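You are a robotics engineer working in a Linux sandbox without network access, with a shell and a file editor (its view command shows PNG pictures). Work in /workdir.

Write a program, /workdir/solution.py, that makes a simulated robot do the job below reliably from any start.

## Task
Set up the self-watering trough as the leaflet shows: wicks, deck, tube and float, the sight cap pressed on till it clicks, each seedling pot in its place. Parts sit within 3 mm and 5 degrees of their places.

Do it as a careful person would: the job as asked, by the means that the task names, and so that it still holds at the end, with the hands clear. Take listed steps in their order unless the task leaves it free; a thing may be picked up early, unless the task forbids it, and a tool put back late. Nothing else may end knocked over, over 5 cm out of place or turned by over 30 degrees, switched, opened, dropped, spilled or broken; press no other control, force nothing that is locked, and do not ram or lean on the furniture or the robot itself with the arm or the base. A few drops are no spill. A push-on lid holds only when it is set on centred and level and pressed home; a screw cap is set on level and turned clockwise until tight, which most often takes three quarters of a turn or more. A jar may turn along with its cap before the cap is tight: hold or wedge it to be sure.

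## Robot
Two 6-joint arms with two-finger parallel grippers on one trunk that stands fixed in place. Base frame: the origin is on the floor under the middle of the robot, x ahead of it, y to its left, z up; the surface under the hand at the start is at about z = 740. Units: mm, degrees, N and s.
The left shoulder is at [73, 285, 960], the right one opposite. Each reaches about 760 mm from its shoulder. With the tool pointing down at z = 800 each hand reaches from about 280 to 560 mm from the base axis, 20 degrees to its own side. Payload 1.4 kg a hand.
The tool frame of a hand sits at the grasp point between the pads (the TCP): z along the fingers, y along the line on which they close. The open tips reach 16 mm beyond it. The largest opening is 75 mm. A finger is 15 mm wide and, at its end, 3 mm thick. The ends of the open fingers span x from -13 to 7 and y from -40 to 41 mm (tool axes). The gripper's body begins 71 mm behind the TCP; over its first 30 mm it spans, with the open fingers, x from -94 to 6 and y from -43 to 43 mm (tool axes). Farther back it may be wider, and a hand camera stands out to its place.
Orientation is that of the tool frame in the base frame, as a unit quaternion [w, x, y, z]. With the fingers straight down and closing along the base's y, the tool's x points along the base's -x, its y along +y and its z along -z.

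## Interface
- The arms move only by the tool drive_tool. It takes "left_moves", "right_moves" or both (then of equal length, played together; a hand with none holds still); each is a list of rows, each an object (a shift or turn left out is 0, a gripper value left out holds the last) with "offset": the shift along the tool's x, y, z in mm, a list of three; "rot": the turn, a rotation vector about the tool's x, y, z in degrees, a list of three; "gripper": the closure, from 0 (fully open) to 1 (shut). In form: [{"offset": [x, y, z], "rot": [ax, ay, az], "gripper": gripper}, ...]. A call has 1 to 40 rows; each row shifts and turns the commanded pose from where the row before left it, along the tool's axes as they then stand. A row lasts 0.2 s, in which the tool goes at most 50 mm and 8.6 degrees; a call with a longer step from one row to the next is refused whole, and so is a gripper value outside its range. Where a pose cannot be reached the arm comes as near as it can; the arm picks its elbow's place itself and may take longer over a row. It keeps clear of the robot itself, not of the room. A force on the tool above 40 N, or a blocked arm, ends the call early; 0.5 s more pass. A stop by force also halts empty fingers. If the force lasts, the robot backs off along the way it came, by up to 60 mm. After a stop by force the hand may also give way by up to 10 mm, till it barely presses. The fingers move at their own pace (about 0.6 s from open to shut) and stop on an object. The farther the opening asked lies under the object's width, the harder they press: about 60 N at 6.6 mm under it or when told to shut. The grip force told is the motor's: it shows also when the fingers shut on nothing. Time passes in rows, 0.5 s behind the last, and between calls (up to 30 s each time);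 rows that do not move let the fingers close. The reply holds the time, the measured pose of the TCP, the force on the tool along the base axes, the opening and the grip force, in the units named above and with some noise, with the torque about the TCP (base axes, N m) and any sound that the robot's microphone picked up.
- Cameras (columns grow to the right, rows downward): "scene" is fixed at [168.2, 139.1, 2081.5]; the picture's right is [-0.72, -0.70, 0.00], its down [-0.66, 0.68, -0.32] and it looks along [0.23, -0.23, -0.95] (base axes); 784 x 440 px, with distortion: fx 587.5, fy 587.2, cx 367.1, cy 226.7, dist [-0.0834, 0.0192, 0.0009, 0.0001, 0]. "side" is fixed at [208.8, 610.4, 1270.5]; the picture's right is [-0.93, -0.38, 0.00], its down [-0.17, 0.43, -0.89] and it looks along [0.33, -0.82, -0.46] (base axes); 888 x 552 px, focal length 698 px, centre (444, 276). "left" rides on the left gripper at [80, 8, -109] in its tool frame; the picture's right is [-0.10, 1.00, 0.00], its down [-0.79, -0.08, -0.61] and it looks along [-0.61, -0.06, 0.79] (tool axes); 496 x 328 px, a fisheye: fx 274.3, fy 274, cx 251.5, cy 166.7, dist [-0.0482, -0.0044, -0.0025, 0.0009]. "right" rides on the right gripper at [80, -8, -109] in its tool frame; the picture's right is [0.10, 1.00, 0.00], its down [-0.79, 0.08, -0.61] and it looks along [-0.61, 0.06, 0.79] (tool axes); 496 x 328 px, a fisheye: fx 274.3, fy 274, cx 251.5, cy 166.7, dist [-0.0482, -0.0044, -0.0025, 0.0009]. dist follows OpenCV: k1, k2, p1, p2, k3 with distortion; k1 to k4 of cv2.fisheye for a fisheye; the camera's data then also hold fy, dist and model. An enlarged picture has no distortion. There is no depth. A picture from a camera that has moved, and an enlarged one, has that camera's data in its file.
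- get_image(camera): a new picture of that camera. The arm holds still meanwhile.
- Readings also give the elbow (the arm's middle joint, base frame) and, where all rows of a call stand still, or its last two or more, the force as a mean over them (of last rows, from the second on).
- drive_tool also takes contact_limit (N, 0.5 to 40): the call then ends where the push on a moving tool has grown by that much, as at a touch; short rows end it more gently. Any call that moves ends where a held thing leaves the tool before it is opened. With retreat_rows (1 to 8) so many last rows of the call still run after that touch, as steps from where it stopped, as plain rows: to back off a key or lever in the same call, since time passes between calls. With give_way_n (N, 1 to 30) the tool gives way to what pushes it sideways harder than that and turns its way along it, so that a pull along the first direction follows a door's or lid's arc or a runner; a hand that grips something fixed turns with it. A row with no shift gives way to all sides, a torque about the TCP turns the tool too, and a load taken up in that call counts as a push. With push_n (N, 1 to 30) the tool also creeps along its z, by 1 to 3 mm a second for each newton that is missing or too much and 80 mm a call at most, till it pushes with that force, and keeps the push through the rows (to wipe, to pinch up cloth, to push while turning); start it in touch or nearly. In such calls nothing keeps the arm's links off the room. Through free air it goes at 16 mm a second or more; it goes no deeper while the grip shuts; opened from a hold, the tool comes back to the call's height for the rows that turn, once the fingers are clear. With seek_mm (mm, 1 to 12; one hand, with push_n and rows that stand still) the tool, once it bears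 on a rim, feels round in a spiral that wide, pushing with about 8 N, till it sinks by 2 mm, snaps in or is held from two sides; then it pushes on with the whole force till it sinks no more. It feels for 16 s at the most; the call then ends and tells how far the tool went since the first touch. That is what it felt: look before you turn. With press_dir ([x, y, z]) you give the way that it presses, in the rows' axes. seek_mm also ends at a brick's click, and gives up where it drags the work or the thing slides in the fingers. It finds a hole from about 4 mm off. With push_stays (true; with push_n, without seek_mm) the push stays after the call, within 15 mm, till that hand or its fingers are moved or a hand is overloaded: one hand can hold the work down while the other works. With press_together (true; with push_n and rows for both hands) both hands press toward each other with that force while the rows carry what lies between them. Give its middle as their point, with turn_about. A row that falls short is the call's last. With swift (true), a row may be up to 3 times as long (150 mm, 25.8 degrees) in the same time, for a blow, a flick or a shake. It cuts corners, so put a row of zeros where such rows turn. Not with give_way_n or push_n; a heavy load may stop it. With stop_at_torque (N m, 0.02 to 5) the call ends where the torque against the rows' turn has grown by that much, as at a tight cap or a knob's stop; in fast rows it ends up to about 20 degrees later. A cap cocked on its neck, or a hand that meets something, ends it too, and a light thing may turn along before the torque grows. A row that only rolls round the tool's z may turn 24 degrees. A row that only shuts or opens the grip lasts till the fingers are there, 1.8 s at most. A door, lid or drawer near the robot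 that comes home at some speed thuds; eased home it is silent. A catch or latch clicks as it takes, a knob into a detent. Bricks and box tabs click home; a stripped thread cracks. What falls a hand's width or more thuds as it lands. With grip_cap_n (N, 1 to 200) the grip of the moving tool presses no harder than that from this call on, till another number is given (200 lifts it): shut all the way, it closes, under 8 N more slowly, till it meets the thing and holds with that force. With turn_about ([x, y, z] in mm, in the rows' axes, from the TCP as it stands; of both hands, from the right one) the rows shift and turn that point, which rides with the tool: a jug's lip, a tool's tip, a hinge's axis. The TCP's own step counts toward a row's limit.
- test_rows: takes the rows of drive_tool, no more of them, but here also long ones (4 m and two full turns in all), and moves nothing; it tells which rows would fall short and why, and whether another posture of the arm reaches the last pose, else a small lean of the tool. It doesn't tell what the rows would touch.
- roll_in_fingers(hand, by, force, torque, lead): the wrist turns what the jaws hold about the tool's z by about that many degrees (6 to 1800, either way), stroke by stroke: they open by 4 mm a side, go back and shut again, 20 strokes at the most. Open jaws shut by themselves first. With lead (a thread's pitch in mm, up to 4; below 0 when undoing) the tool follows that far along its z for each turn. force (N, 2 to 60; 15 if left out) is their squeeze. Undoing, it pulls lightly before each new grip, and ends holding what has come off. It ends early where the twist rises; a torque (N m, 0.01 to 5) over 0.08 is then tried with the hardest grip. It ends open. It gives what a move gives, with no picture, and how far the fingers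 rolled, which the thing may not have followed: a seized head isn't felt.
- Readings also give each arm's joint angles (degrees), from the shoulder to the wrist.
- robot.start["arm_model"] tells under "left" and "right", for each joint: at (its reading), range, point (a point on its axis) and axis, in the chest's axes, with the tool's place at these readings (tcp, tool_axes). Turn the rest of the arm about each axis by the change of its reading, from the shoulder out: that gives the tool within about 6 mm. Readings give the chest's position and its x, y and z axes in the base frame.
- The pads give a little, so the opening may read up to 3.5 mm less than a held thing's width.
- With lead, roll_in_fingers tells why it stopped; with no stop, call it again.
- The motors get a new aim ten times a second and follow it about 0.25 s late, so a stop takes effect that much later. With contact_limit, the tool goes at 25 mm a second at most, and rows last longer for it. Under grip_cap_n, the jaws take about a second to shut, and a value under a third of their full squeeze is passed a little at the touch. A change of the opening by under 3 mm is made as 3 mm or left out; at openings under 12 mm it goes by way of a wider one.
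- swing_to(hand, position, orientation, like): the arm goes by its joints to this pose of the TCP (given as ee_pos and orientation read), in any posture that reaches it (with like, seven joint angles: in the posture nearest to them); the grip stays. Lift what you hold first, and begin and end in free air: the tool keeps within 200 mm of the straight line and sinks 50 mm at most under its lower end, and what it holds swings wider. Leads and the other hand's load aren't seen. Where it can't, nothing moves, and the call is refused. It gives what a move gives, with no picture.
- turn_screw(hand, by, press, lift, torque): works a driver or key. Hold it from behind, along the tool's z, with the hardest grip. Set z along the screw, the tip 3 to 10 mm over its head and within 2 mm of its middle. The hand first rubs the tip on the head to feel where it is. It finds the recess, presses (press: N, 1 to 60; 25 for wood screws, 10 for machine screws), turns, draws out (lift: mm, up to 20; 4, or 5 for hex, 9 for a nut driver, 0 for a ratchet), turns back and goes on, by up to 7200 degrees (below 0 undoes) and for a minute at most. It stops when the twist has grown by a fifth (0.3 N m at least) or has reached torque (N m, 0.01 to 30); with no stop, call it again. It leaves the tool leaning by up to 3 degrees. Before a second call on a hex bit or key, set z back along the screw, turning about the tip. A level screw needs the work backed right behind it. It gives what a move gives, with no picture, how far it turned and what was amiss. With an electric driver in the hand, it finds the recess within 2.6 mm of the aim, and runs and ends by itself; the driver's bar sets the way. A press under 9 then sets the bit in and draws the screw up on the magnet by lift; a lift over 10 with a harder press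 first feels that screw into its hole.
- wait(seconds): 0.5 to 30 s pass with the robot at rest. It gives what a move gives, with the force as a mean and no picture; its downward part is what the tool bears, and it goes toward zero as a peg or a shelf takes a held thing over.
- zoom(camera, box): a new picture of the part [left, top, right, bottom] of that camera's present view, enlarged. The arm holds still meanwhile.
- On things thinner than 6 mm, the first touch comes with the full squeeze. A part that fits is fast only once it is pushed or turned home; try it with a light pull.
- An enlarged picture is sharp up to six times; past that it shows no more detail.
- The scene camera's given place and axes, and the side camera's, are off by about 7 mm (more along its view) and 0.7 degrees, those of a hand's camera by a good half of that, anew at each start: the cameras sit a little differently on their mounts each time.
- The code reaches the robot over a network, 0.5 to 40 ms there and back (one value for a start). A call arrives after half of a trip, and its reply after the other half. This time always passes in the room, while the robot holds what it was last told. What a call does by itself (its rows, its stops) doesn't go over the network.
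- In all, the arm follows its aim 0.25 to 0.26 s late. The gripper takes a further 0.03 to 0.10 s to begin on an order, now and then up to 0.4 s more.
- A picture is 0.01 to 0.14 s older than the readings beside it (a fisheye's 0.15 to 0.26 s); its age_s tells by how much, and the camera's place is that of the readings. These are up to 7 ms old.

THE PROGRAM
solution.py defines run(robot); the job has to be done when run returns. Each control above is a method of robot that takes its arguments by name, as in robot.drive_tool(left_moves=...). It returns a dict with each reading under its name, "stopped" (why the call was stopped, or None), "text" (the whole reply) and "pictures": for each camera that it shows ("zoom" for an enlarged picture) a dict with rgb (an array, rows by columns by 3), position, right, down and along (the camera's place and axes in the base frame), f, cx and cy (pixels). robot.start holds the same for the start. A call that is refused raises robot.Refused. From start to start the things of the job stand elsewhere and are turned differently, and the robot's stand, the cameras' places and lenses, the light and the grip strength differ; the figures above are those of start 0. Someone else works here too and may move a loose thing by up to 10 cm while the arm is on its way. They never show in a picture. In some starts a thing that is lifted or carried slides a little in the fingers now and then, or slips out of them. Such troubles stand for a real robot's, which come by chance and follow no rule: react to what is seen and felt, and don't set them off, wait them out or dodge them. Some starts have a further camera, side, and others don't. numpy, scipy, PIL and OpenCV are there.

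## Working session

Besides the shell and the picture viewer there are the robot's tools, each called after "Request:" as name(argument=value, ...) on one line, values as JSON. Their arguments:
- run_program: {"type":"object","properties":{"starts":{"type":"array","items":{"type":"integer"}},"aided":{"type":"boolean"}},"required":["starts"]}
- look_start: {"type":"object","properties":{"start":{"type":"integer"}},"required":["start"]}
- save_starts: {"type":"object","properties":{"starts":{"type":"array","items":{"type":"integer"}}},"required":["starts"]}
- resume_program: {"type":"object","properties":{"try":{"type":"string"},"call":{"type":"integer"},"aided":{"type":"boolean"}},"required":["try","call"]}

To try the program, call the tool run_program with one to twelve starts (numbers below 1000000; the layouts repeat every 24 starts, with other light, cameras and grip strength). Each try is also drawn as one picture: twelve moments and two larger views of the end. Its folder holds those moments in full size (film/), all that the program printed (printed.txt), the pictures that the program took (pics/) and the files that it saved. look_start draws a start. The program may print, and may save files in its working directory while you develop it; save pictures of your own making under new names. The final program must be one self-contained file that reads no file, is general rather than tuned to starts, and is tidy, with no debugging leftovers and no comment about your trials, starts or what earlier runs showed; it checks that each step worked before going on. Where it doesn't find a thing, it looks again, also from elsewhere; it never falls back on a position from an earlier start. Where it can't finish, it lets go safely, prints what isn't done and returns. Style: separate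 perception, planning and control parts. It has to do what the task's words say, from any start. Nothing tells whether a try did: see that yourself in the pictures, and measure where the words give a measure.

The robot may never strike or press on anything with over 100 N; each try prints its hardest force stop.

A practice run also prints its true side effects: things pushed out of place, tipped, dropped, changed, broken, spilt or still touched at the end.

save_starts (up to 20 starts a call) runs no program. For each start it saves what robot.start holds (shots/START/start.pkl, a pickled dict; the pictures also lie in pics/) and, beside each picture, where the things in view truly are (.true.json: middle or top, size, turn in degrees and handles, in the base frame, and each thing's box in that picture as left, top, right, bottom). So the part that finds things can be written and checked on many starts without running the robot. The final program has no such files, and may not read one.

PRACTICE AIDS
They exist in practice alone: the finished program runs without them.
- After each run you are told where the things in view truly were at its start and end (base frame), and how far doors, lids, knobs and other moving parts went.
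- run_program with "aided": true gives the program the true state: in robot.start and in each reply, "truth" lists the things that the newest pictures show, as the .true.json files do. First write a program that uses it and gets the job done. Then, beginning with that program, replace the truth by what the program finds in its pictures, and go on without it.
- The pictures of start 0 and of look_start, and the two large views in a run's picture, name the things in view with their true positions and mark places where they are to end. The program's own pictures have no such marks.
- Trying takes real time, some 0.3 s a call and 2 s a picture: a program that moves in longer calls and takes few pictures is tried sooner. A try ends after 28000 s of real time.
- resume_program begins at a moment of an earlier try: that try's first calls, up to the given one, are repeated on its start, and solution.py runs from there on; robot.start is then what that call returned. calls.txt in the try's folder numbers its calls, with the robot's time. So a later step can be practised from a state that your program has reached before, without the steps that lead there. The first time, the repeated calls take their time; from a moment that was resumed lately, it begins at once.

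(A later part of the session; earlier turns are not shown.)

Request:
run_program(starts=[1,2,4,7,8,9,10,11])

```text
start 1: the program ran to its end; ended at 160 s after 99 calls; force stops 0; side effects: none; picture: runs/024_start1/film.png
truly, at the start (base frame, mm): watering trough middle [538.0, -190.0, 771.0], turned -90.0 degrees; clay wick middle [537.0, -9.0, 758.0], turned -128.0 degrees; clay wick middle [602.0, -278.0, 758.0], turned 133.0 degrees; clay wick middle [322.0, -328.0, 758.0], turned -99.0 degrees; pot deck middle [451.0, 154.0, 754.0], turned 141.0 degrees; level tube middle [403.0, -372.0, 775.0], turned -137.0 degrees; level float middle [348.0, -138.0, 789.0], turned -90.0 degrees; pink seedling pot middle [613.0, -514.0, 787.0], turned -39.0 degrees; yellow seedling pot middle [473.0, -401.0, 787.0], turned 55.0 degrees; blue seedling pot middle [579.0, -421.0, 787.0], turned -3.0 degrees; sight cap middle [301.0, -433.0, 755.0], turned -17.0 degrees; parts block middle [348.0, -95.0, 748.0], turned -90.0 degrees; filter screen middle [438.0, -615.0, 757.0], turned -90.0 degrees; valve wheel middle [348.0, -665.0, 753.0], turned -90.0 degrees; filter bowl middle [533.0, -630.0, 767.0], turned -90.0 degrees; pressure gauge middle [358.0, -750.0, 755.0], turned -65.0 degrees
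truly, at the end (base frame, mm): watering trough middle [538.0, -190.0, 771.0], turned -90.0 degrees; clay wick middle [537.0, -150.0, 766.0], turned -139.0 degrees; clay wick middle [602.0, -278.0, 758.0], turned 133.0 degrees; clay wick middle [537.0, -230.0, 766.0], turned -79.0 degrees; pot deck middle [451.0, 154.0, 754.0], turned 141.0 degrees; level tube middle [403.0, -372.0, 775.0], turned -137.0 degrees; level float middle [348.0, -138.0, 789.0], turned -90.0 degrees; pink seedling pot middle [613.0, -514.0, 787.0], turned -39.0 degrees; yellow seedling pot middle [473.0, -401.0, 787.0], turned 55.0 degrees; blue seedling pot middle [579.0, -421.0, 787.0], turned -3.0 degrees; sight cap middle [301.0, -433.0, 755.0], turned -17.0 degrees; plant carton back bottom flap middle [332.0, 570.0, 751.0], turned to 0.0 degrees (shut 90.0, open 0.0); plant carton right bottom flap middle [336.0, 535.0, 744.0], turned to -0.0 degrees (shut 90.0, open 0.0); valve wheel middle [348.0, -665.0, 753.0], turned -90.0 degrees; plant carton front bottom flap middle [332.0, 720.0, 742.0], turned to 0.0 degrees (shut 90.0, open 0.0); pressure gauge middle [358.0, -750.0, 755.0], turned -65.0 degrees
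truly, parts that move: plant carton back bottom flap turns from 90 (shut) to 0 (open) degrees: 0 at the start, 0 to 0 on the way, 0 at the end; plant carton right bottom flap turns from 90 (shut) to 0 (open) degrees: -0 at the start, -0 to -0 on the way, -0 at the end; plant carton front bottom flap turns from 90 (shut) to 0 (open) degrees: 0 at the start, 0 to 0 on the way, 0 at the end
Looking again: the wick isn't where it was
Looking again: the wick isn't where it was
Looking again: the wick isn't where it was
Looking again: the wick isn't where it was

start 2: the program ran to its end; ended at 570 s after 371 calls; force stops 0; side effects: none; picture: runs/024_start2/film.png
truly, at the start (base frame, mm): watering trough middle [622.0, -163.0, 771.0], turned 82.0 degrees; clay wick middle [383.0, -256.0, 758.0], turned -21.0 degrees; clay wick middle [524.0, 191.0, 758.0], turned -82.0 degrees; clay wick middle [465.0, -14.0, 758.0], turned -134.0 degrees; pot deck middle [559.0, 102.0, 754.0], turned -7.0 degrees; level tube middle [454.0, -383.0, 775.0], turned 130.0 degrees; level float middle [363.0, -127.0, 789.0], turned -110.0 degrees; pink seedling pot middle [458.0, -299.0, 787.0], turned 131.0 degrees; yellow seedling pot middle [613.0, -428.0, 787.0], turned 59.0 degrees; blue seedling pot middle [503.0, -97.0, 787.0], turned -47.0 degrees; sight cap middle [509.0, -186.0, 755.0], turned 5.0 degrees; parts block middle [378.0, -86.0, 748.0], turned -110.0 degrees; valve wheel middle [398.0, -615.0, 753.0], turned -90.0 degrees; filter screen middle [488.0, -565.0, 757.0], turned -90.0 degrees; pressure gauge middle [408.0, -700.0, 755.0], turned -65.0 degrees; filter bowl middle [583.0, -580.0, 767.0], turned -90.0 degrees
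truly, at the end (base frame, mm): watering trough middle [622.0, -163.0, 771.0], turned 82.0 degrees; clay wick middle [608.0, -260.0, 766.0], turned -29.0 degrees; clay wick middle [628.0, -123.0, 766.0], turned -153.0 degrees; clay wick middle [616.0, -203.0, 766.0], turned -164.0 degrees; pot deck middle [622.0, -164.0, 804.0], turned 82.0 degrees; level tube middle [635.0, -67.0, 783.0], turned 179.0 degrees; level float middle [635.0, -66.0, 792.0], turned -120.0 degrees; pink seedling pot middle [610.0, -260.0, 812.0], turned -179.0 degrees; yellow seedling pot middle [618.0, -203.0, 812.0], turned 119.0 degrees; blue seedling pot middle [629.0, -124.0, 812.0], turned -16.0 degrees; sight cap middle [635.0, -67.0, 835.0], turned 135.0 degrees; valve wheel middle [398.0, -615.0, 753.0], turned -90.0 degrees; plant carton back bottom flap middle [382.0, 620.0, 751.0], turned to 0.0 degrees (shut 90.0, open 0.0); plant carton right bottom flap middle [386.0, 585.0, 744.0], turned to -0.0 degrees (shut 90.0, open 0.0); pressure gauge middle [408.0, -700.0, 755.0], turned -65.0 degrees
truly, parts that move: plant carton back bottom flap turns from 90 (shut) to 0 (open) degrees: 0 at the start, 0 to 0 on the way, 0 at the end; plant carton right bottom flap turns from 90 (shut) to 0 (open) degrees: -0 at the start, -0 to -0 on the way, -0 at the end; plant carton right wall turns from 90 (shut) to 0 (open) degrees: 2 at the start, 2 to 2 on the way, 2 at the end; plant carton right top flap turns from 90 (shut) to 0 (open) degrees: -0 at the start, -0 to -0 on the way, -0 at the end
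Looking again: the deck slipped out of the fingers

start 4: the program ran to its end; ended at 106 s after 45 calls; force stops 0; side effects: none; picture: runs/024_start4/film.png
truly, at the start (base frame, mm): watering trough middle [538.0, -90.0, 771.0], turned -90.0 degrees; clay wick middle [470.0, -32.0, 758.0], turned 152.0 degrees; clay wick middle [575.0, 74.0, 758.0], turned -13.0 degrees; clay wick middle [344.0, -336.0, 758.0], turned 16.0 degrees; pot deck middle [415.0, 194.0, 754.0], turned 172.0 degrees; level tube middle [624.0, -288.0, 775.0], turned -42.0 degrees; level float middle [358.0, -113.0, 789.0], turned -90.0 degrees; pink seedling pot middle [357.0, -394.0, 787.0], turned -71.0 degrees; yellow seedling pot middle [291.0, -188.0, 787.0], turned -94.0 degrees; blue seedling pot middle [412.0, -233.0, 787.0], turned 100.0 degrees; sight cap middle [439.0, -117.0, 755.0], turned 116.0 degrees; valve wheel middle [348.0, -565.0, 753.0], turned -90.0 degrees; pressure gauge middle [358.0, -650.0, 755.0], turned -65.0 degrees; filter screen middle [438.0, -515.0, 757.0], turned -90.0 degrees; parts block middle [358.0, -70.0, 748.0], turned -90.0 degrees; filter bowl middle [533.0, -530.0, 767.0], turned -90.0 degrees
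truly, at the end (base frame, mm): watering trough middle [538.0, -90.0, 771.0], turned -90.0 degrees; clay wick middle [470.0, -32.0, 758.0], turned 152.0 degrees; clay wick middle [575.0, 74.0, 758.0], turned -13.0 degrees; clay wick middle [344.0, -336.0, 758.0], turned 16.0 degrees; pot deck middle [415.0, 194.0, 754.0], turned 172.0 degrees; level tube middle [624.0, -288.0, 775.0], turned -42.0 degrees; level float middle [358.0, -113.0, 789.0], turned -90.0 degrees; pink seedling pot middle [357.0, -394.0, 787.0], turned -71.0 degrees; yellow seedling pot middle [291.0, -188.0, 787.0], turned -94.0 degrees; blue seedling pot middle [412.0, -233.0, 787.0], turned 100.0 degrees; sight cap middle [439.0, -117.0, 755.0], turned 116.0 degrees; plant carton right bottom flap middle [336.0, 635.0, 744.0], turned to -0.0 degrees (shut 90.0, open 0.0); plant carton back bottom flap middle [332.0, 670.0, 751.0], turned to 0.0 degrees (shut 90.0, open 0.0); valve wheel middle [348.0, -565.0, 753.0], turned -90.0 degrees; pressure gauge middle [358.0, -650.0, 755.0], turned -65.0 degrees; address label middle [463.0, 440.0, 815.0], turned -90.0 degrees
truly, parts that move: plant carton right bottom flap turns from 90 (shut) to 0 (open) degrees: -0 at the start, -0 to -0 on the way, -0 at the end; plant carton back bottom flap turns from 90 (shut) to 0 (open) degrees: 0 at the start, 0 to 0 on the way, 0 at the end
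Looking again: the wick isn't where it was
Looking again: the wick isn't where it was
Looking again: the wick isn't where it was
Looking again: the wick isn't where it was

start 7: the program ran to its end; ended at 450 s after 297 calls; force stops 0; side effects: none; picture: runs/024_start7/film.png
truly, at the start (base frame, mm): watering trough middle [620.0, -133.0, 771.0], turned -96.0 degrees; clay wick middle [467.0, 6.0, 758.0], turned 174.0 degrees; clay wick middle [360.0, -171.0, 758.0], turned -123.0 degrees; clay wick middle [487.0, -177.0, 758.0], turned 102.0 degrees; pot deck middle [512.0, 136.0, 754.0], turned 3.0 degrees; level tube middle [473.0, -236.0, 775.0], turned 149.0 degrees; level float middle [408.0, -163.0, 789.0], turned -90.0 degrees; pink seedling pot middle [387.0, -337.0, 787.0], turned 141.0 degrees; yellow seedling pot middle [717.0, -419.0, 787.0], turned -102.0 degrees; blue seedling pot middle [489.0, -403.0, 787.0], turned -117.0 degrees; sight cap middle [484.0, -72.0, 755.0], turned 2.0 degrees; parts block middle [408.0, -120.0, 748.0], turned -90.0 degrees; valve wheel middle [398.0, -615.0, 753.0], turned -90.0 degrees; pressure gauge middle [408.0, -700.0, 755.0], turned -65.0 degrees; filter screen middle [488.0, -565.0, 757.0], turned -90.0 degrees; address label middle [513.0, 390.0, 815.0], turned -90.0 degrees
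truly, at the end (base frame, mm): watering trough middle [620.0, -133.0, 771.0], turned -96.0 degrees; clay wick middle [616.0, -173.0, 766.0], turned 134.0 degrees; clay wick middle [625.0, -93.0, 766.0], turned -153.0 degrees; clay wick middle [630.0, -35.0, 766.0], turned 102.0 degrees; pot deck middle [621.0, -133.0, 804.0], turned -96.0 degrees; level tube middle [612.0, -230.0, 783.0], turned 149.0 degrees; level float middle [611.0, -230.0, 792.0], turned -109.0 degrees; pink seedling pot middle [629.0, -36.0, 812.0], turned -178.0 degrees; yellow seedling pot middle [626.0, -95.0, 812.0], turned -33.0 degrees; blue seedling pot middle [616.0, -173.0, 812.0], turned -117.0 degrees; sight cap middle [612.0, -230.0, 835.0], turned 176.0 degrees; valve wheel middle [398.0, -615.0, 753.0], turned -90.0 degrees; plant carton back bottom flap middle [382.0, 620.0, 751.0], turned to 0.0 degrees (shut 90.0, open 0.0); plant carton right bottom flap middle [386.0, 585.0, 744.0], turned to -0.0 degrees (shut 90.0, open 0.0); pressure gauge middle [408.0, -700.0, 755.0], turned -65.0 degrees
truly, parts that move: plant carton back bottom flap turns from 90 (shut) to 0 (open) degrees: 0 at the start, 0 to 0 on the way, 0 at the end; plant carton right bottom flap turns from 90 (shut) to 0 (open) degrees: -0 at the start, -0 to -0 on the way, -0 at the end; plant carton front bottom flap turns from 90 (shut) to 0 (open) degrees: 0 at the start, 0 to 0 on the way, 0 at the end
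Looking again: the deck may have been moved

start 8: the program ran to its end; ended at 514 s after 343 calls; force stops 0; side effects: none; picture: runs/024_start8/film.png
truly, at the start (base frame, mm): watering trough middle [655.0, -66.0, 771.0], turned -83.0 degrees; clay wick middle [533.0, -176.0, 758.0], turned 1.0 degrees; clay wick middle [569.0, -94.0, 758.0], turned -131.0 degrees; clay wick middle [539.0, 110.0, 758.0], turned -37.0 degrees; pot deck middle [564.0, 192.0, 754.0], turned -6.0 degrees; level tube middle [570.0, -155.0, 775.0], turned -91.0 degrees; level float middle [451.0, -108.0, 789.0], turned -92.0 degrees; pink seedling pot middle [500.0, -375.0, 787.0], turned -45.0 degrees; yellow seedling pot middle [518.0, -273.0, 787.0], turned 25.0 degrees; blue seedling pot middle [393.0, -332.0, 787.0], turned -22.0 degrees; sight cap middle [432.0, -224.0, 755.0], turned 86.0 degrees; parts block middle [452.0, -65.0, 748.0], turned -92.0 degrees; valve wheel middle [448.0, -565.0, 753.0], turned -90.0 degrees; filter screen middle [538.0, -515.0, 757.0], turned -90.0 degrees
truly, at the end (base frame, mm): watering trough middle [655.0, -66.0, 771.0], turned -83.0 degrees; clay wick middle [643.0, 31.0, 766.0], turned 20.0 degrees; clay wick middle [650.0, -26.0, 766.0], turned -131.0 degrees; clay wick middle [661.0, -106.0, 766.0], turned -71.0 degrees; pot deck middle [656.0, -65.0, 804.0], turned -83.0 degrees; level tube middle [668.0, -164.0, 783.0], turned -99.0 degrees; level float middle [668.0, -164.0, 792.0], turned -109.0 degrees; pink seedling pot middle [644.0, 32.0, 812.0], turned 5.0 degrees; yellow seedling pot middle [652.0, -26.0, 812.0], turned 15.0 degrees; blue seedling pot middle [661.0, -106.0, 812.0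], turned -3.0 degrees; sight cap middle [668.0, -164.0, 835.0], turned -168.0 degrees; valve wheel middle [448.0, -565.0, 753.0], turned -90.0 degrees; pressure gauge middle [458.0, -650.0, 755.0], turned -65.0 degrees
truly, parts that move: plant carton right bottom flap turns from 90 (shut) to 0 (open) degrees: -0 at the start, -0 to -0 on the way, -0 at the end; plant carton back bottom flap turns from 90 (shut) to 0 (open) degrees: 0 at the start, 0 to 0 on the way, 0 at the end

start 9: the program ran to its end; ended at 509 s after 347 calls; force stops 0; side effects: none; picture: runs/024_start9/film.png
truly, at the start (base frame, mm): watering trough middle [468.0, -188.0, 771.0], turned 78.0 degrees; clay wick middle [348.0, -364.0, 758.0], turned 121.0 degrees; clay wick middle [492.0, 11.0, 758.0], turned -14.0 degrees; clay wick middle [567.0, -169.0, 758.0], turned -166.0 degrees; pot deck middle [502.0, 156.0, 754.0], turned -28.0 degrees; level tube middle [357.0, -265.0, 775.0], turned 88.0 degrees; level float middle [358.0, -163.0, 789.0], turned -90.0 degrees; pink seedling pot middle [502.0, -495.0, 787.0], turned 125.0 degrees; yellow seedling pot middle [613.0, -284.0, 787.0], turned 21.0 degrees; blue seedling pot middle [348.0, -446.0, 787.0], turned 154.0 degrees; sight cap middle [625.0, -155.0, 755.0], turned -97.0 degrees; parts block middle [358.0, -120.0, 748.0], turned -90.0 degrees; address label middle [463.0, 390.0, 815.0], turned -90.0 degrees; filter screen middle [438.0, -565.0, 757.0], turned -90.0 degrees; label feeder middle [489.0, 390.0, 777.0], turned -90.0 degrees
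truly, at the end (base frame, mm): watering trough middle [468.0, -188.0, 771.0], turned 78.0 degrees; clay wick middle [459.0, -227.0, 766.0], turned 141.0 degrees; clay wick middle [447.0, -284.0, 766.0], turned -48.0 degrees; clay wick middle [476.0, -149.0, 766.0], turned -156.0 degrees; pot deck middle [467.0, -188.0, 804.0], turned 78.0 degrees; level tube middle [489.0, -92.0, 783.0], turned 95.0 degrees; level float middle [488.0, -92.0, 792.0], turned -83.0 degrees; pink seedling pot middle [445.0, -284.0, 812.0], turned 75.0 degrees; yellow seedling pot middle [457.0, -228.0, 812.0], turned 70.0 degrees; blue seedling pot middle [475.0, -148.0, 812.0], turned -136.0 degrees; sight cap middle [489.0, -92.0, 835.0], turned 155.0 degrees; plant carton back bottom flap middle [332.0, 620.0, 751.0], turned to 0.0 degrees (shut 90.0, open 0.0); plant carton right bottom flap middle [336.0, 585.0, 744.0], turned to -0.0 degrees (shut 90.0, open 0.0); valve wheel middle [348.0, -615.0, 753.0], turned -90.0 degrees; plant carton right wall middle [426.0, 585.0, 744.0], turned to 2.0 degrees (shut 90.0, open 0.0); plant carton back wall middle [426.0, 620.0, 751.0], turned to 178.0 degrees (shut 90.0, open 0.0)
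truly, parts that move: plant carton back bottom flap turns from 90 (shut) to 0 (open) degrees: 0 at the start, 0 to 0 on the way, 0 at the end; plant carton right bottom flap turns from 90 (shut) to 0 (open) degrees: -0 at the start, -0 to -0 on the way, -0 at the end; plant carton right wall turns from 90 (shut) to 0 (open) degrees: 2 at the start, 2 to 2 on the way, 2 at the end; plant carton back wall turns from 90 (shut) to 0 (open) degrees: 178 at the start, 178 to 178 on the way, 178 at the end

start 10: the program ran to its end; ended at 621 s after 425 calls; force stops 0; side effects: none; picture: runs/024_start10/film.png
truly, at the start (base frame, mm): watering trough middle [622.0, -101.0, 771.0], turned 120.0 degrees; clay wick middle [656.0, 110.0, 758.0], turned -166.0 degrees; clay wick middle [390.0, -123.0, 758.0], turned 3.0 degrees; clay wick middle [369.0, -294.0, 758.0], turned -87.0 degrees; pot deck middle [539.0, 251.0, 754.0], turned -173.0 degrees; level tube middle [498.0, 92.0, 775.0], turned -72.0 degrees; level float middle [467.0, -161.0, 789.0], turned -80.0 degrees; pink seedling pot middle [456.0, -295.0, 787.0], turned -76.0 degrees; yellow seedling pot middle [452.0, -457.0, 787.0], turned -145.0 degrees; blue seedling pot middle [537.0, -339.0, 787.0], turned 37.0 degrees; sight cap middle [712.0, -318.0, 755.0], turned -94.0 degrees; address label middle [563.0, 440.0, 815.0], turned -90.0 degrees; valve wheel middle [448.0, -565.0, 753.0], turned -90.0 degrees; plant carton right bottom flap middle [436.0, 635.0, 744.0], turned to -0.0 degrees (shut 90.0, open 0.0); label feeder middle [589.0, 440.0, 777.0], turned -90.0 degrees; pressure gauge middle [458.0, -650.0, 755.0], turned -65.0 degrees
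truly, at the end (base frame, mm): watering trough middle [622.0, -101.0, 771.0], turned 120.0 degrees; clay wick middle [641.0, -136.0, 766.0], turned 1.0 degrees; clay wick middle [601.0, -66.0, 766.0], turned -67.0 degrees; pot deck middle [622.0, -102.0, 804.0], turned 119.0 degrees; level tube middle [574.0, -15.0, 783.0], turned -78.0 degrees; level float middle [573.0, -15.0, 792.0], turned -72.0 degrees; pink seedling pot middle [669.0, -188.0, 812.0], turned -18.0 degrees; yellow seedling pot middle [640.0, -136.0, 812.0], turned -154.0 degrees; blue seedling pot middle [603.0, -66.0, 812.0], turned -5.0 degrees; sight cap middle [574.0, -15.0, 835.0], turned 179.0 degrees; valve wheel middle [448.0, -565.0, 753.0], turned -90.0 degrees; plant carton right bottom flap middle [436.0, 635.0, 744.0], turned to -0.0 degrees (shut 90.0, open 0.0); plant carton back bottom flap middle [432.0, 670.0, 751.0], turned to 0.0 degrees (shut 90.0, open 0.0)
truly, parts that move: plant carton right bottom flap turns from 90 (shut) to 0 (open) degrees: -0 at the start, -0 to -0 on the way, -0 at the end; plant carton back bottom flap turns from 90 (shut) to 0 (open) degrees: 0 at the start, 0 to 0 on the way, 0 at the end; plant carton right wall turns from 90 (shut) to 0 (open) degrees: 2 at the start, 2 to 2 on the way, 2 at the end; plant carton right top flap turns from 90 (shut) to 0 (open) degrees: -0 at the start, -0 to -0 on the way, -0 at the end

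start 11: the program ran to its end; ended at 519 s after 348 calls; force stops 0; side effects: none; picture: runs/024_start11/film.png
truly, at the start (base frame, mm): watering trough middle [546.0, -180.0, 771.0], turned 88.0 degrees; clay wick middle [391.0, -94.0, 758.0], turned 85.0 degrees; clay wick middle [465.0, 238.0, 758.0], turned 3.0 degrees; clay wick middle [426.0, -262.0, 758.0], turned -135.0 degrees; pot deck middle [501.0, 134.0, 754.0], turned 3.0 degrees; level tube middle [466.0, -296.0, 775.0], turned -97.0 degrees; level float middle [327.0, -215.0, 789.0], turned -89.0 degrees; pink seedling pot middle [417.0, -203.0, 787.0], turned -122.0 degrees; yellow seedling pot middle [464.0, -372.0, 787.0], turned -154.0 degrees; blue seedling pot middle [319.0, -365.0, 787.0], turned -77.0 degrees; sight cap middle [393.0, -449.0, 755.0], turned 2.0 degrees; parts block middle [326.0, -172.0, 748.0], turned -89.0 degrees; valve wheel middle [348.0, -615.0, 753.0], turned -90.0 degrees; pressure gauge middle [358.0, -700.0, 755.0], turned -65.0 degrees; filter screen middle [438.0, -565.0, 757.0], turned -90.0 degrees; filter bowl middle [533.0, -580.0, 767.0], turned -90.0 degrees
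truly, at the end (base frame, mm): watering trough middle [546.0, -180.0, 771.0], turned 88.0 degrees; clay wick middle [545.0, -221.0, 766.0], turned 65.0 degrees; clay wick middle [548.0, -140.0, 766.0], turned -67.0 degrees; clay wick middle [543.0, -278.0, 766.0], turned -35.0 degrees; pot deck middle [547.0, -181.0, 804.0], turned 88.0 degrees; level tube middle [551.0, -82.0, 783.0], turned -77.0 degrees; level float middle [551.0, -82.0, 792.0], turned -80.0 degrees; pink seedling pot middle [545.0, -277.0, 812.0], turned 168.0 degrees; yellow seedling pot middle [546.0, -222.0, 812.0], turned -84.0 degrees; blue seedling pot middle [550.0, -141.0, 812.0], turned -7.0 degrees; sight cap middle [551.0, -82.0, 835.0], turned -164.0 degrees; plant carton back bottom flap middle [332.0, 620.0, 751.0], turned to 0.0 degrees (shut 90.0, open 0.0); plant carton right bottom flap middle [336.0, 585.0, 744.0], turned to -0.0 degrees (shut 90.0, open 0.0); valve wheel middle [348.0, -615.0, 753.0], turned -90.0 degrees; plant carton front bottom flap middle [332.0, 770.0, 742.0], turned to 0.0 degrees (shut 90.0, open 0.0); plant carton back wall middle [426.0, 620.0, 751.0], turned to 178.0 degrees (shut 90.0, open 0.0)
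truly, parts that move: plant carton back bottom flap turns from 90 (shut) to 0 (open) degrees: 0 at the start, 0 to 0 on the way, 0 at the end; plant carton right bottom flap turns from 90 (shut) to 0 (open) degrees: -0 at the start, -0 to -0 on the way, -0 at the end; plant carton front bottom flap turns from 90 (shut) to 0 (open) degrees: 0 at the start, 0 to 0 on the way, 0 at the end; plant carton right wall turns from 90 (shut) to 0 (open) degrees: 2 at the start, 2 to 2 on the way, 2 at the end; plant carton right top flap turns from 90 (shut) to 0 (open) degrees: -0 at the start, -0 to -0 on the way, -0 at the end; plant carton back wall turns from 90 (shut) to 0 (open) degrees: 178 at the start, 178 to 178 on the way, 178 at the end
Looking again: the wick isn't where it was
```

```bash
cd /workdir && for s in 1 2 4 7 8 9 10 11; do echo "== $s"; grep -n "!!\|STOP\|SHORT\|TEXT\|END" runs/024_start$s/out.txt | cut -c1-200; done; echo; tail -42 runs/024_start4/out.txt | cut -c1-200
```

```text
== 1
88:!! Looking again: the wick isn't where it was
95:!! Looking again: the wick isn't where it was
102:!! Looking again: the wick isn't where it was
109:!! Looking again: the wick isn't where it was
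112:END 99 399 s, cpu 62
== 2
151:   STOP 140 stopped in row 8 (right hand): the held thing left the tool; the commanded pose is now the measured one
152:   TEXT 140 ['stopped in row 8 (right hand): the held thing left the tool; the commanded pose is now the measured one']
153:!! Looking again: the deck slipped out of the fingers
352:   TEXT 294 ['heard: snap']
450:END 371 1027 s, cpu 82
== 4
13:!! Looking again: the wick isn't where it was
20:!! Looking again: the wick isn't where it was
27:!! Looking again: the wick isn't where it was
34:!! Looking again: the wick isn't where it was
37:END 45 307 s, cpu 60
== 7
274:   TEXT 199 ['heard: snap']
340:!! Looking again: the deck may have been moved
401:END 297 850 s, cpu 72
== 8
316:   TEXT 241 ['heard: snap']
439:END 343 978 s, cpu 78
== 9
307:   TEXT 262 ['heard: snap']
407:END 347 940 s, cpu 77
== 10
397:   TEXT 330 ['heard: snap']
509:END 425 1098 s, cpu 89
== 11
42:!! Looking again: the wick isn't where it was
292:   TEXT 239 ['right hand out of reach, approached as far as the arm can: row 1 (row 1: joint 4 at its end (1 is at the shoulder); short by 3.0 mm and 1.0 degrees)']
300:   TEXT 244 ['right hand out of reach, approached as far as the arm can: row 8 (row 8: joint 4 at its end (1 is at the shoulder); short by 18.0 mm and 0.0 degrees)']
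301:   SHORT 244  of reach, approached as far as the arm can: row 8 (row 8: joint 4 at its end (1 is at the shoulder); short by 18.0 mm and 0.0 degrees)
305:   TEXT 245 ['right hand out of reach, approached as far as the arm can: row 1 (row 1: joint 4 at its end (1 is at the shoulder); short by 9.0 mm and 0.0 degrees)']
329:   TEXT 264 ['heard: snap']
436:END 348 944 s, cpu 76

survey [c10 26s] 
   survey c14 -> None []
    settle 0 left [2.82 0.69 2.68] 0.6 F [-0.4 -0.3  0. ]
  m1 c16 trough/loose True n352 found 0.85 score 0.55 sur 16 d [ -9.67 -18.18  -9.45] lean 5.8 at [557. -83. 740.]
  m2 c16 parts block/loose True n49 found 1.00 score 0.62 sur 0 d [ 0.81  0.79 -0.1 ] lean 0.1 at [376. -63. 740.]
  m- c16 wick/loose None
  m- c16 wick/loose None
  m3 c16 sight cap/loose True n159 found 0.81 score 0.39 sur 1 d [1.11 0.21 0.96] lean 0.6 at [ 469. -132.  755.]
CHECKPOINT 16 fetch
approach [c16 191s] wick right az -0 tilt 22 at [485. -25. 777.] -> az 20 tilt 22 at [ 554. -125.  786.] seat
    settle 0 left [-2.95 -1.04 -1.88] 0.3 F [ 0.5 -0.1  0.4]
  m- c18 wick/loose None
!! Looking again: the wick isn't where it was
survey [c19 206s] 
   survey c23 -> None []
CHECKPOINT 23 fetch
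approach [c23 215s] wick right az -0 tilt 22 at [485. -25. 777.] -> az 20 tilt 22 at [ 554. -125.  786.] seat
    settle 0 left [3.8  0.47 2.79] 0.8 F [-0.4  0.2  0.5]
  m- c25 wick/loose None
!! Looking again: the wick isn't where it was
survey [c26 233s] 
   survey c30 -> None []
CHECKPOINT 30 fetch
approach [c30 244s] wick right az -0 tilt 22 at [485. -25. 777.] -> az 20 tilt 22 at [ 553. -125.  786.] seat
    settle 1 left [-0.25  1.29 -1.1 ] 0.3 F [ 0.7  1.3 -1.1]
  m- c33 wick/loose None
!! Looking again: the wick isn't where it was
survey [c34 266s] 
   survey c38 -> None []
CHECKPOINT 38 fetch
approach [c38 277s] wick right az -0 tilt 22 at [485. -25. 777.] -> az 20 tilt 22 at [ 553. -125.  786.] seat
    settle 0 left [ 1.48 -1.11 -2.  ] 0.7 F [0.2 0.2 0.2]
  m- c40 wick/loose None
!! Looking again: the wick isn't where it was
survey [c41 297s] 
   survey c45 -> None []
END 45 307 s, cpu 60
```

```bash
cd /workdir && tail -36 runs/024_start1/out.txt | cut -c1-200
```

```text
   lower c66 -> True to 4 w0 rel [0.39 0.27 4.48] off 0.45 lean 0.2 F [-0.1  0.1  0.4]
   lower c67 -> True to 0 w0 rel [1.4  0.78 1.17] off 1.59 lean 0.4 F [0.8 1.2 0.8]
release [c67 322s] F [0.8 1.2 0.8]
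    settle 0 left [-0.27 -1.06 -2.62] 0.2 F [3.6 0.9 0. ]
  m30 c71 trough/loose True n142 found 0.96 score 0.66 sur 2 d [-0.92 -0.31 -0.07] lean 0.2 at [ 535. -188.  740.]
  m31 c71 wick/seated True n38 found 0.92 score 0.67 sur 1 d [-0.45 -0.2  -0.26] lean 0.9 at [ 534. -149.  748.]
   inspect c71 -> None wick rel [-0.51 -0.21 -0.21] off 0.55 lean 0.8
CHECKPOINT 71 fetch
approach [c71 329s] wick right az 0 tilt 15 at [ 597. -275.  778.] -> az 20 tilt 15 at [532. -91. 786.] seat
    settle 0 left [-1.58  2.22  2.61] 0.2 F [0.  1.3 1. ]
  m- c73 wick/loose None
!! Looking again: the wick isn't where it was
survey [c74 338s] 
   survey c78 -> None []
CHECKPOINT 78 fetch
approach [c78 345s] wick right az 0 tilt 15 at [ 597. -276.  778.] -> az 20 tilt 15 at [532. -91. 786.] seat
    settle 0 left [-0.1   0.4  -1.97] 0.3 F [-2.  -0.1 -1. ]
  m- c80 wick/loose None
!! Looking again: the wick isn't where it was
survey [c81 356s] 
   survey c85 -> None []
CHECKPOINT 85 fetch
approach [c85 363s] wick right az 0 tilt 15 at [ 597. -276.  778.] -> az 20 tilt 15 at [532. -91. 786.] seat
    settle 0 left [ 0.33 -3.26  1.32] 0.3 F [ 2.6 -0.3  0.3]
  m- c87 wick/loose None
!! Looking again: the wick isn't where it was
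survey [c88 375s] 
   survey c92 -> None []
CHECKPOINT 92 fetch
approach [c92 382s] wick right az 0 tilt 15 at [ 598. -276.  778.] -> az 20 tilt 15 at [532. -92. 786.] seat
    settle 0 left [-0.27 -1.64  3.51] 0.4 F [-1.2 -1.1 -0.4]
  m- c94 wick/loose None
!! Looking again: the wick isn't where it was
survey [c95 393s] 
   survey c99 -> None []
END 99 399 s, cpu 62
```

```bash
cd /workdir && sed -n 136,166p runs/024_start2/out.txt | cut -c1-170; echo ======; sed -n 332,348p runs/024_start7/out.txt | cut -c1-170; echo =====; sed -n 37,50p runs/024_start11/out.txt | cut -c1-170; sed -n 286,332p runs/024_start11/out.txt | grep -v "^  m" | cut -c1-170
```

```text
release [c124 470s] F [ 0.4 -0.4 -0.2]
CHECKPOINT 126 fetch
approach [c126 473s] deck right az 15 tilt 29 at [488.  74. 765.] -> az -9 tilt 29 at [ 610. -173.  815.] seat
    settle 0 left [1.95 2.16 4.59] 0.5 F [-1.   1.   0.7]
  m44 c129 deck/loose True n224 found 0.99 score 0.75 sur 3 d [-3.13 -1.06  2.51] lean 0.2 at [490.  74. 740.]
  m45 c129 parts block/loose True n40 found 1.00 score 0.61 sur 2 d [-2.72  0.55 -0.29] lean 0.2 at [373. -91. 740.]
take [c129 487s] deck right az 15 tilt 29 at [487.  72. 765.] w 12 play 7.0
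  m46 c131 deck/loose True n224 found 1.00 score 0.77 sur 1 d [-0.12 -0.82  0.32] lean 0.1 at [491.  73. 741.]
    settle 1 left [ 0.64 -0.9  -1.01] 0.4 F [4.5 4.3 0.1]
    settle 3 left [0.07 1.22 0.07] 0.2 F [-1.4 -1.   1.6]
  m47 c136 deck/loose True n218 found 0.99 score 0.76 sur 2 d [-1.2   1.04  1.24] lean 0.0 at [491.  73. 741.]
    settle 1 left [0.59 0.25 0.65] 0.2 F [-3.3 -3.1 -0.1]
    settle 0 left [0.59 0.25 0.65] 0.2 F [-3.3 -3.1 -0.1]
   take c139 -> None gap 11.5 slip [ 0.   -1.36 -0.78 -0.31 -0.    0.  ]
CHECKPOINT 139 deliver
   STOP 140 stopped in row 8 (right hand): the held thing left the tool; the commanded pose is now the measured one
   TEXT 140 ['stopped in row 8 (right hand): the held thing left the tool; the commanded pose is now the measured one']
!! Looking again: the deck slipped out of the fingers
survey [c141 509s] 
   survey c145 -> None []
CHECKPOINT 145 fetch
approach [c145 518s] deck right az 17 tilt 29 at [478.  49. 765.] -> az -9 tilt 29 at [ 611. -173.  815.] seat
    settle 1 left [-0.16  0.66  0.51] 0.1 F [-0.6 -0.6 -0.8]
  m48 c148 deck/loose True n224 found 0.99 score 0.75 sur 2 d [-2.17  2.35  1.99] lean 0.1 at [482.  50. 740.]
  m49 c148 parts block/loose True n48 found 1.00 score 0.62 sur 0 d [-0.31  0.2  -0.42] lean 0.1 at [372. -92. 740.]
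take [c148 531s] deck right az 17 tilt 29 at [477.  49. 765.] w 12 play 7.0
  m50 c150 deck/loose True n224 found 1.00 score 0.77 sur 1 d [ 0.82 -1.41 -0.38] lean 0.1 at [482.  50. 740.]
    settle 1 left [-0.24  0.47 -0.47] 0.1 F [ 0.3 -0.9  1.1]
    settle 1 left [-0.18 -0.52 -0.88] 0.2 F [0.4 1.2 0.3]
  m51 c153 deck/loose True n221 found 0.99 score 0.76 sur 0 d [-0.29  0.5   0.36] lean 0.1 at [482.  50. 740.]
    settle 0 left [-0.58  0.11 -0.05] 0.1 F [0.4 1.2 0.3]
======
    settle 2 left [-0.01 -1.13 -1.02] 0.4 F [-0.8  0.6 -0.3]
release [c242 724s] F [-0.8  0.6 -0.3]
CHECKPOINT 244 fetch
approach [c244 727s] pink pot left az -40 tilt 50 at [492. -69. 789.] -> az -50 tilt 50 at [624. -38. 819.] seat
    settle 0 left [1.21 2.06 3.2 ] 0.8 F [-2.6  1.4  0. ]
  m122 c247 pink pot/loose True n152 found 0.74 score 0.38 sur 27 d [  2.47 -47.88   1.94] lean 1.4 at [503. -80. 740.]
  m123 c247 deck/seated False n82 found 0.49 score 0.25 sur 220 d [6.41 1.57 2.15] lean 7.7 at [ 617. -141.  791.]
  m124 c247 parts block/loose True n35 found 0.89 score 0.51 sur 30 d [18.02 -7.69  0.54] lean 0.4 at [ 407. -126.  740.]
!! Looking again: the deck may have been moved
survey [c248 744s] 
   survey c252 -> None []
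CHECKPOINT 252 fetch
approach [c252 749s] pink pot left az -50 tilt 50 at [ 474. -148.  789.] -> az -50 tilt 50 at [625. -40. 819.] seat
    settle 0 left [1.61 1.38 0.61] 0.4 F [-0.9  0.7 -0.9]
  m125 c254 pink pot/loose True n150 found 0.74 score 0.35 sur 74 d [19.31 39.29  6.24] lean 1.3 at [ 477. -143.  740.]
  m126 c254 deck/seated True n55 found 0.76 score 0.58 sur 9 d [-1.17  0.8   1.71] lean 0.6 at [ 615. -132.  791.]
  m127 c254 parts block/loose True n45 found 0.98 score 0.54 sur 16 d [-4.43  7.34  0.59] lean 0.1 at [ 401. -114.  740.]
=====
   inspect c38 -> None wick rel [-0.41 -0.38 -0.16] off 0.56 lean 0.8
CHECKPOINT 38 fetch
approach [c38 236s] wick right az -100 tilt 15 at [ 442. -253.  778.] -> az 0 tilt 15 at [ 556. -271.  787.] seat
    settle 0 left [-3.22  0.33 -4.52] 0.5 F [-2.3 -0.7 -0.9]
  m- c40 wick/loose None
!! Looking again: the wick isn't where it was
survey [c41 251s] 
   survey c45 -> None []
CHECKPOINT 45 fetch
approach [c45 262s] wick right az -100 tilt 15 at [ 442. -254.  778.] -> az 0 tilt 15 at [ 556. -271.  787.] seat
    settle 0 left [ 0.23  0.59 -1.53] 0.7 F [0.5 0.  0.7]
  m16 c47 wick/loose True n50 found 1.00 score 0.70 sur 3 d [ 0.57 -3.23 -1.81] lean 0.9 at [ 444. -258.  740.]
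  m17 c47 trough/loose True n48 found 0.98 score 0.72 sur 1 d [1.56 1.15 0.7 ] lean 0.2 at [ 563. -174.  741.]
  m18 c47 parts block/loose True n36 found 1.00 score 0.65 sur 3 d [-0.74 -3.38  0.21] lean 0.2 at [ 341. -167.  739.]
    settle 0 left [ 0.58 -0.2  -4.4 ] 0.4 F [ 0.5 -0.9  0.6]
take [c234 711s] sight cap right az 4 tilt -22 at [ 423. -443.  764.] w 26.5 play 4.0
   TEXT 239 ['right hand out of reach, approached as far as the arm can: row 1 (row 1: joint 4 at its end (1 is at the shoulder); short by 3.0 mm and 1.0 degrees)']
    settle 3 left [ 2.2  -1.06  1.48] 0.1 F [-1.1  0.5 -0.1]
    settle 1 left [-0.16 -0.87 -0.6 ] 0.5 F [-1.6  0.7 -0.3]
    settle 0 left [ 0.36 -0.67 -0.48] 0.3 F [-1.6  0.7 -0.3]
    settle 0 left [ 0.36 -0.67 -0.48] 0.3 F [-1.6  0.7 -0.3]
   take c243 -> None gap 26.4 slip [-0.94 -0.   -1.18  0.    0.27  0.06]
CHECKPOINT 243 deliver
   TEXT 244 ['right hand out of reach, approached as far as the arm can: row 8 (row 8: joint 4 at its end (1 is at the shoulder); short by 18.0 mm and 0.0 degrees)']
   SHORT 244  of reach, approached as far as the arm can: row 8 (row 8: joint 4 at its end (1 is at the shoulder); short by 18.0 mm and 0.0 degrees)
right joints allow a turn about the tool's z of: [140.0, -100.0]
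chest position: [-0.1, -0.0, 960.1]
chest axes: [[1.0, 0.0, 0.0], [0.0, 1.0, 0.0], [0.0, 0.0, 1.0]]
   TEXT 245 ['right hand out of reach, approached as far as the arm can: row 1 (row 1: joint 4 at its end (1 is at the shoulder); short by 9.0 mm and 0.0 degrees)']
    settle 1 left [-1.27 -0.99 -2.32] 0.9 F [ 1.2  0.2 -2.1]
insert [c247 737s] az 19 tilt 72 at [557. -74. 881.] drop 0 gap 26.4
    settle 2 left [-0.42  0.    1.04] 0.2 F [-0.4  0.9 -1.1]
   look_in c252 -> None rel [ 0.84  0.2  28.05] off 1.06 lean 0.2
   lower c253 -> True to 20 w0 rel [ 0.04 -0.42 17.67] off 0.33 lean 0.2 F [-0.7  0.1  0.4]
CHECKPOINT 253 press
    settle 3 left [0.14 0.99 1.15] 0.5 F [-1.4  0.1 -0.1]
   look_in c257 -> None rel [ 1.2   0.32 11.49] off 1.31 lean 16.1
    settle 1 left [-0.04  0.52 -0.52] 0.2 F [ 0.3  0.1 -1.5]
   look_in c259 -> None rel [ 2.98  1.22 13.63] off 3.31 lean 15.3
   bear c261 -> False load [-0.66 -0.24 -0.  ] miss [-2.67  0.07 -3.06] turn [-0.1   0.89 -0.12] F [ 0.2  1.4 -0.9]
   bear c262 -> False load [-0.28 -0.1  -3.  ] miss [ 3.07  2.25 -1.48] turn [-0.08  0.06  0.09] F [-1.1 -0.4  4.4]
   look_in c263 -> None rel [ 2.78  2.42 -0.28] off 3.69 lean 0.4
   TEXT 264 ['heard: snap']
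   bear c264 -> True load [0. 0. 0.] miss [3.38 1.52 0.49] turn [ 0.16 -0.17  0.29] F [-1.4 -0.5  1. ]
```

```bash
cd /workdir && for s in 2 7 8 9 10 11; do echo "== $s"; grep "^approach\|inspect c\|^set_down" runs/024_start$s/out.txt | awk '{ if ($1=="inspect") print "      ",$5,$6,$7,$8,$9,$10,$11,$12,$13,$14,$15; else if ($1=="approach") {$2="";$3=""; print}}' | uniq | grep -v "^approach.*wick\|^approach.*pot" | cut -c1-130; done | head -120
```

```text
== 2
       wick rel [-0.16 0.07 -0.1 ] off 0.18 lean 0.5 
       wick rel [-0.23 -0.16 -0.16] off 0.28 lean 0.7  
       wick rel [ 0.03 -0.16 -0.06] off 0.17 lean 0.1 
approach   deck left az -98 tilt 35 at [556. 101. 765.] -> az 30 tilt 35 at [437. 122. 764.] stop
approach   deck right az 15 tilt 29 at [488. 74. 765.] -> az -9 tilt 29 at [ 610. -173. 815.] seat
approach   deck right az 17 tilt 29 at [478. 49. 765.] -> az -9 tilt 29 at [ 611. -173. 815.] seat
       deck rel [ 1.58 1.13 -0.04] off 2.05 lean 0.1 
approach   tube right az -10 tilt 40 at [ 439. -390. 806.] -> az 40 tilt 40 at [627. -80. 818.] seat
       tube rel [-0.79 0.16 -0.61] off 0.81 lean 0.6  
approach   float right az 30 tilt 40 at [ 352. -136. 829.] -> az 20 tilt 40 at [623. -78. 841.] seat
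       float rel [ 0.33 -0.33 0.03] off 0.47 lean 0.2 
approach   sight cap right az 4 tilt 14 at [ 504. -195. 764.] -> az 30 tilt 15 at [367. 75. 765.] stop
approach   sight cap left az 30 tilt -35 at [374. 81. 763.] -> az -30 tilt 55 at [624. -73. 844.] seat
       sight cap rel [0.05 0.27 0.15] off 0.27 lean 0.3 
       yellow pot rel [1.03 0.05 0.06] off 1.03 lean 0.3 
       pink pot rel [0.83 0.21 0.41] off 0.86 lean 0.1 
       blue pot rel [ 0.15 0.09 -0.14] off 0.18 lean 0.4
== 7
       wick rel [-0.19 -0.46 -0.2 ] off 0.50 lean 0.8 
       wick rel [0.01 0.31 0.03] off 0.31 lean 0.4  
       wick rel [-0.14 0.16 -0.05] off 0.21 lean 0.3  
approach   deck right az 93 tilt 50 at [511. 125. 763.] -> az -6 tilt 50 at [ 609. -137. 813.] seat
       deck rel [1.22 0.17 0.11] off 1.33 lean 0.2  
approach   tube right az 10 tilt 29 at [ 461. -240. 807.] -> az 10 tilt 29 at [ 602. -237. 819.] seat
       tube rel [-0.17 0.27 -0.26] off 0.32 lean 0.3  
approach   float right az 20 tilt 29 at [ 398. -167. 830.] -> az 10 tilt 29 at [ 600. -236. 843.] seat
       float rel [ 0.26 -0.05 0.02] off 0.26 lean 0.1 
approach   sight cap right az 1 tilt 13 at [480. -75. 764.] -> az 60 tilt 15 at [ 448. -300. 765.] stop
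approach   sight cap right az 60 tilt -30 at [ 452. -293. 764.] -> az 10 tilt 60 at [ 597. -237. 843.] seat
       sight cap rel [ 0.15 -0.06 0.18] off 0.16 lean 0.3
       yellow pot rel [ 1.38 -1.27 -0.08] off 1.88 lean 0.1
       pink pot rel [ 0.27 -0.01 -0.58] off 0.27 lean 0.3
       blue pot rel [-0.35 0.1 -0.05] off 0.36 lean 0.6 
== 8
       wick rel [ 0.37 -0.02 0.18] off 0.37 lean 0.4 
       wick rel [-0.3 -0.3 -0.21] off 0.42 lean 0.7  
       wick rel [-0.15 -0.28 -0.17] off 0.32 lean 0.4  
approach   deck left az 83 tilt -0 at [562. 183. 767.] -> az 45 tilt -0 at [496. 175. 766.] stop
approach   deck right az 45 tilt 40 at [491. 170. 764.] -> az 7 tilt 40 at [645. -78. 814.] seat
       deck rel [ 0.86 1.09 -0.01] off 1.57 lean 0.1 
approach   tube right az 20 tilt 40 at [ 559. -167. 805.] -> az 10 tilt 40 at [ 657. -175. 818.] seat
       tube rel [-0.34 -0.9 -0.59] off 0.96 lean 0.5  
approach   float right az 30 tilt 40 at [ 441. -119. 828.] -> az 10 tilt 40 at [ 656. -177. 842.] seat
       float rel [ 0.1 -0.1 -0.13] off 0.14 lean 0.5 
approach   sight cap right az 85 tilt -26 at [ 426. -224. 764.] -> az 10 tilt 65 at [ 653. -177. 842.] seat
       sight cap rel [0.35 0.38 0.2 ] off 0.52 lean 0.1
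       yellow pot rel [ 1.01 0.16 -0.04] off 1.02 lean 0.4
       pink pot rel [0.89 0.54 0.03] off 1.04 lean 0.2 
       blue pot rel [ 0.4 -0.12 -0.11] off 0.41 lean 0.4
== 9
       wick rel [-0.51 0.01 -0.2 ] off 0.51 lean 0.5 
       wick rel [-0.04 -0.52 -0.15] off 0.53 lean 0.5  
       wick rel [-0.32 -0.02 -0.14] off 0.32 lean 0.3  
approach   deck left az 63 tilt 15 at [516. 150. 766.] -> az -90 tilt 15 at [443. 53. 766.] stop
approach   deck right az 75 tilt 15 at [443. 46. 766.] -> az -11 tilt 15 at [ 481. -180. 816.] seat
       deck rel [-0.5 -1.3 1.71] off 1.43 lean 0.1  
approach   tube right az 10 tilt 22 at [ 371. -263. 807.] -> az 30 tilt 22 at [497. -88. 821.] seat
       tube rel [-0.29 0.14 -0.46] off 0.32 lean 0.2  
approach   float right az 20 tilt 15 at [ 371. -160. 831.] -> az 30 tilt 15 at [499. -86. 845.] seat
       float rel [ 0.16 -0.4 -0.19] off 0.43 lean 0.5 
approach   sight cap right az -6 tilt 30 at [ 635. -141. 764.] -> az 60 tilt 42 at [340. 269. 762.] stop
approach   sight cap left az -30 tilt -35 at [352. 273. 763.] -> az -40 tilt 55 at [496. -79. 845.] seat
       sight cap rel [ 0.34 0.21 -0.11] off 0.40 lean 1.1
       yellow pot rel [ 0.13 -0.17 -0.34] off 0.21 lean 1.2
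       pink pot rel [-0.08 -0.24 -0.22] off 0.26 lean 0.8 
       blue pot rel [0.19 0.25 0.03] off 0.31 lean 0.5 
== 10
       wick rel [-0.44 -0.09 -0.23] off 0.45 lean 0.9  
       wick rel [-0.23 0.12 -0.1 ] off 0.26 lean 0.8 
       wick rel [-0.03 -0.3 -0.06] off 0.31 lean 0.7  
approach   deck left az 97 tilt 15 at [532. 249. 766.] -> az 0 tilt 15 at [418. 175. 766.] stop
approach   deck right az -0 tilt 40 at [415. 174. 764.] -> az 30 tilt 40 at [ 612. -102. 814.] seat
approach   deck right az -0 tilt 45 at [417. 175. 765.] -> az 15 tilt 45 at [ 589. -327. 763.] stop
approach   deck right az 15 tilt 35 at [ 590. -327. 764.] -> az 30 tilt 35 at [ 613. -100. 815.] seat
       deck rel [0.02 0.19 0.8 ] off 0.57 lean 0.1 
approach   tube right az 40 tilt 35 at [489. 90. 806.] -> az 30 tilt 35 at [565. -16. 820.] seat
       tube rel [ 0.1 -0.25 -0.43] off 0.27 lean 0.5 
approach   float right az 20 tilt 36 at [ 457. -162. 829.] -> az 30 tilt 35 at [565. -17. 843.] seat
       float rel [-0.4 0.61 -0.18] off 0.72 lean 0.2  
approach   sight cap right az 2 tilt 42 at [ 707. -313. 762.] -> az -0 tilt 6 at [ 520. -300. 765.] stop
approach   sight cap right az -90 tilt -35 at [ 521. -309. 763.] -> az 30 tilt 56 at [563. -18. 844.] seat
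       sight cap rel [0.14 0.83 0.28] off 0.84 lean 0.2 
       yellow pot rel [ 0.2 0.64 -0.5 ] off 0.67 lean
       pink pot rel [ 0.19 0.01 -0.11] off 0.19 lean 0.3
       blue pot rel [ 0.34 0.32 -0.23] off 0.47 lean 0.2
== 11
       wick rel [-0.41 -0.38 -0.16] off 0.56 lean 0.8  
       wick rel [ 0.05 -0.48 -0.05] off 0.48 lean 0.6 
       wick rel [-0.14 -0.05 -0.12] off 0.15 lean 0.9  
approach   deck left az -85 tilt 15 at [506. 143. 767.] -> az 0 tilt 15 at [434. 50. 766.] stop
approach   deck right az 0 tilt 15 at [435. 50. 766.] -> az -1 tilt 15 at [ 559. -170. 816.] seat
       deck rel [1. 0.68 0.02] off 1.28 lean 0.0  
approach   tube right az 0 tilt 29 at [ 479. -287. 807.] -> az 20 tilt 29 at [559. -74. 819.] seat
       tube rel [-0.29 -0.66 -0.56] off 0.72 lean 0.4  
approach   float right az 20 tilt 29 at [ 338. -211. 830.] -> az 20 tilt 29 at [558. -75. 843.] seat
       float rel [-0.11 0.28 -0.1 ] off 0.30 lean 0.3 
approach   sight cap right az 4 tilt -20 at [ 422. -442. 764.] -> az 19 tilt 70 at [555. -75. 842.] seat
       sight cap rel [-0.7 1.28 -0.02] off 1.46 lean 0.4 
       yellow pot rel [ 0.84 -0.75 -0.1 ] off 1.13 lean
       pink pot rel [1.21 0.46 0.41] off 1.30 lean 0.2 
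       blue pot rel [1. 0.04 0.3 ] off 1.00 lean 0.1
```

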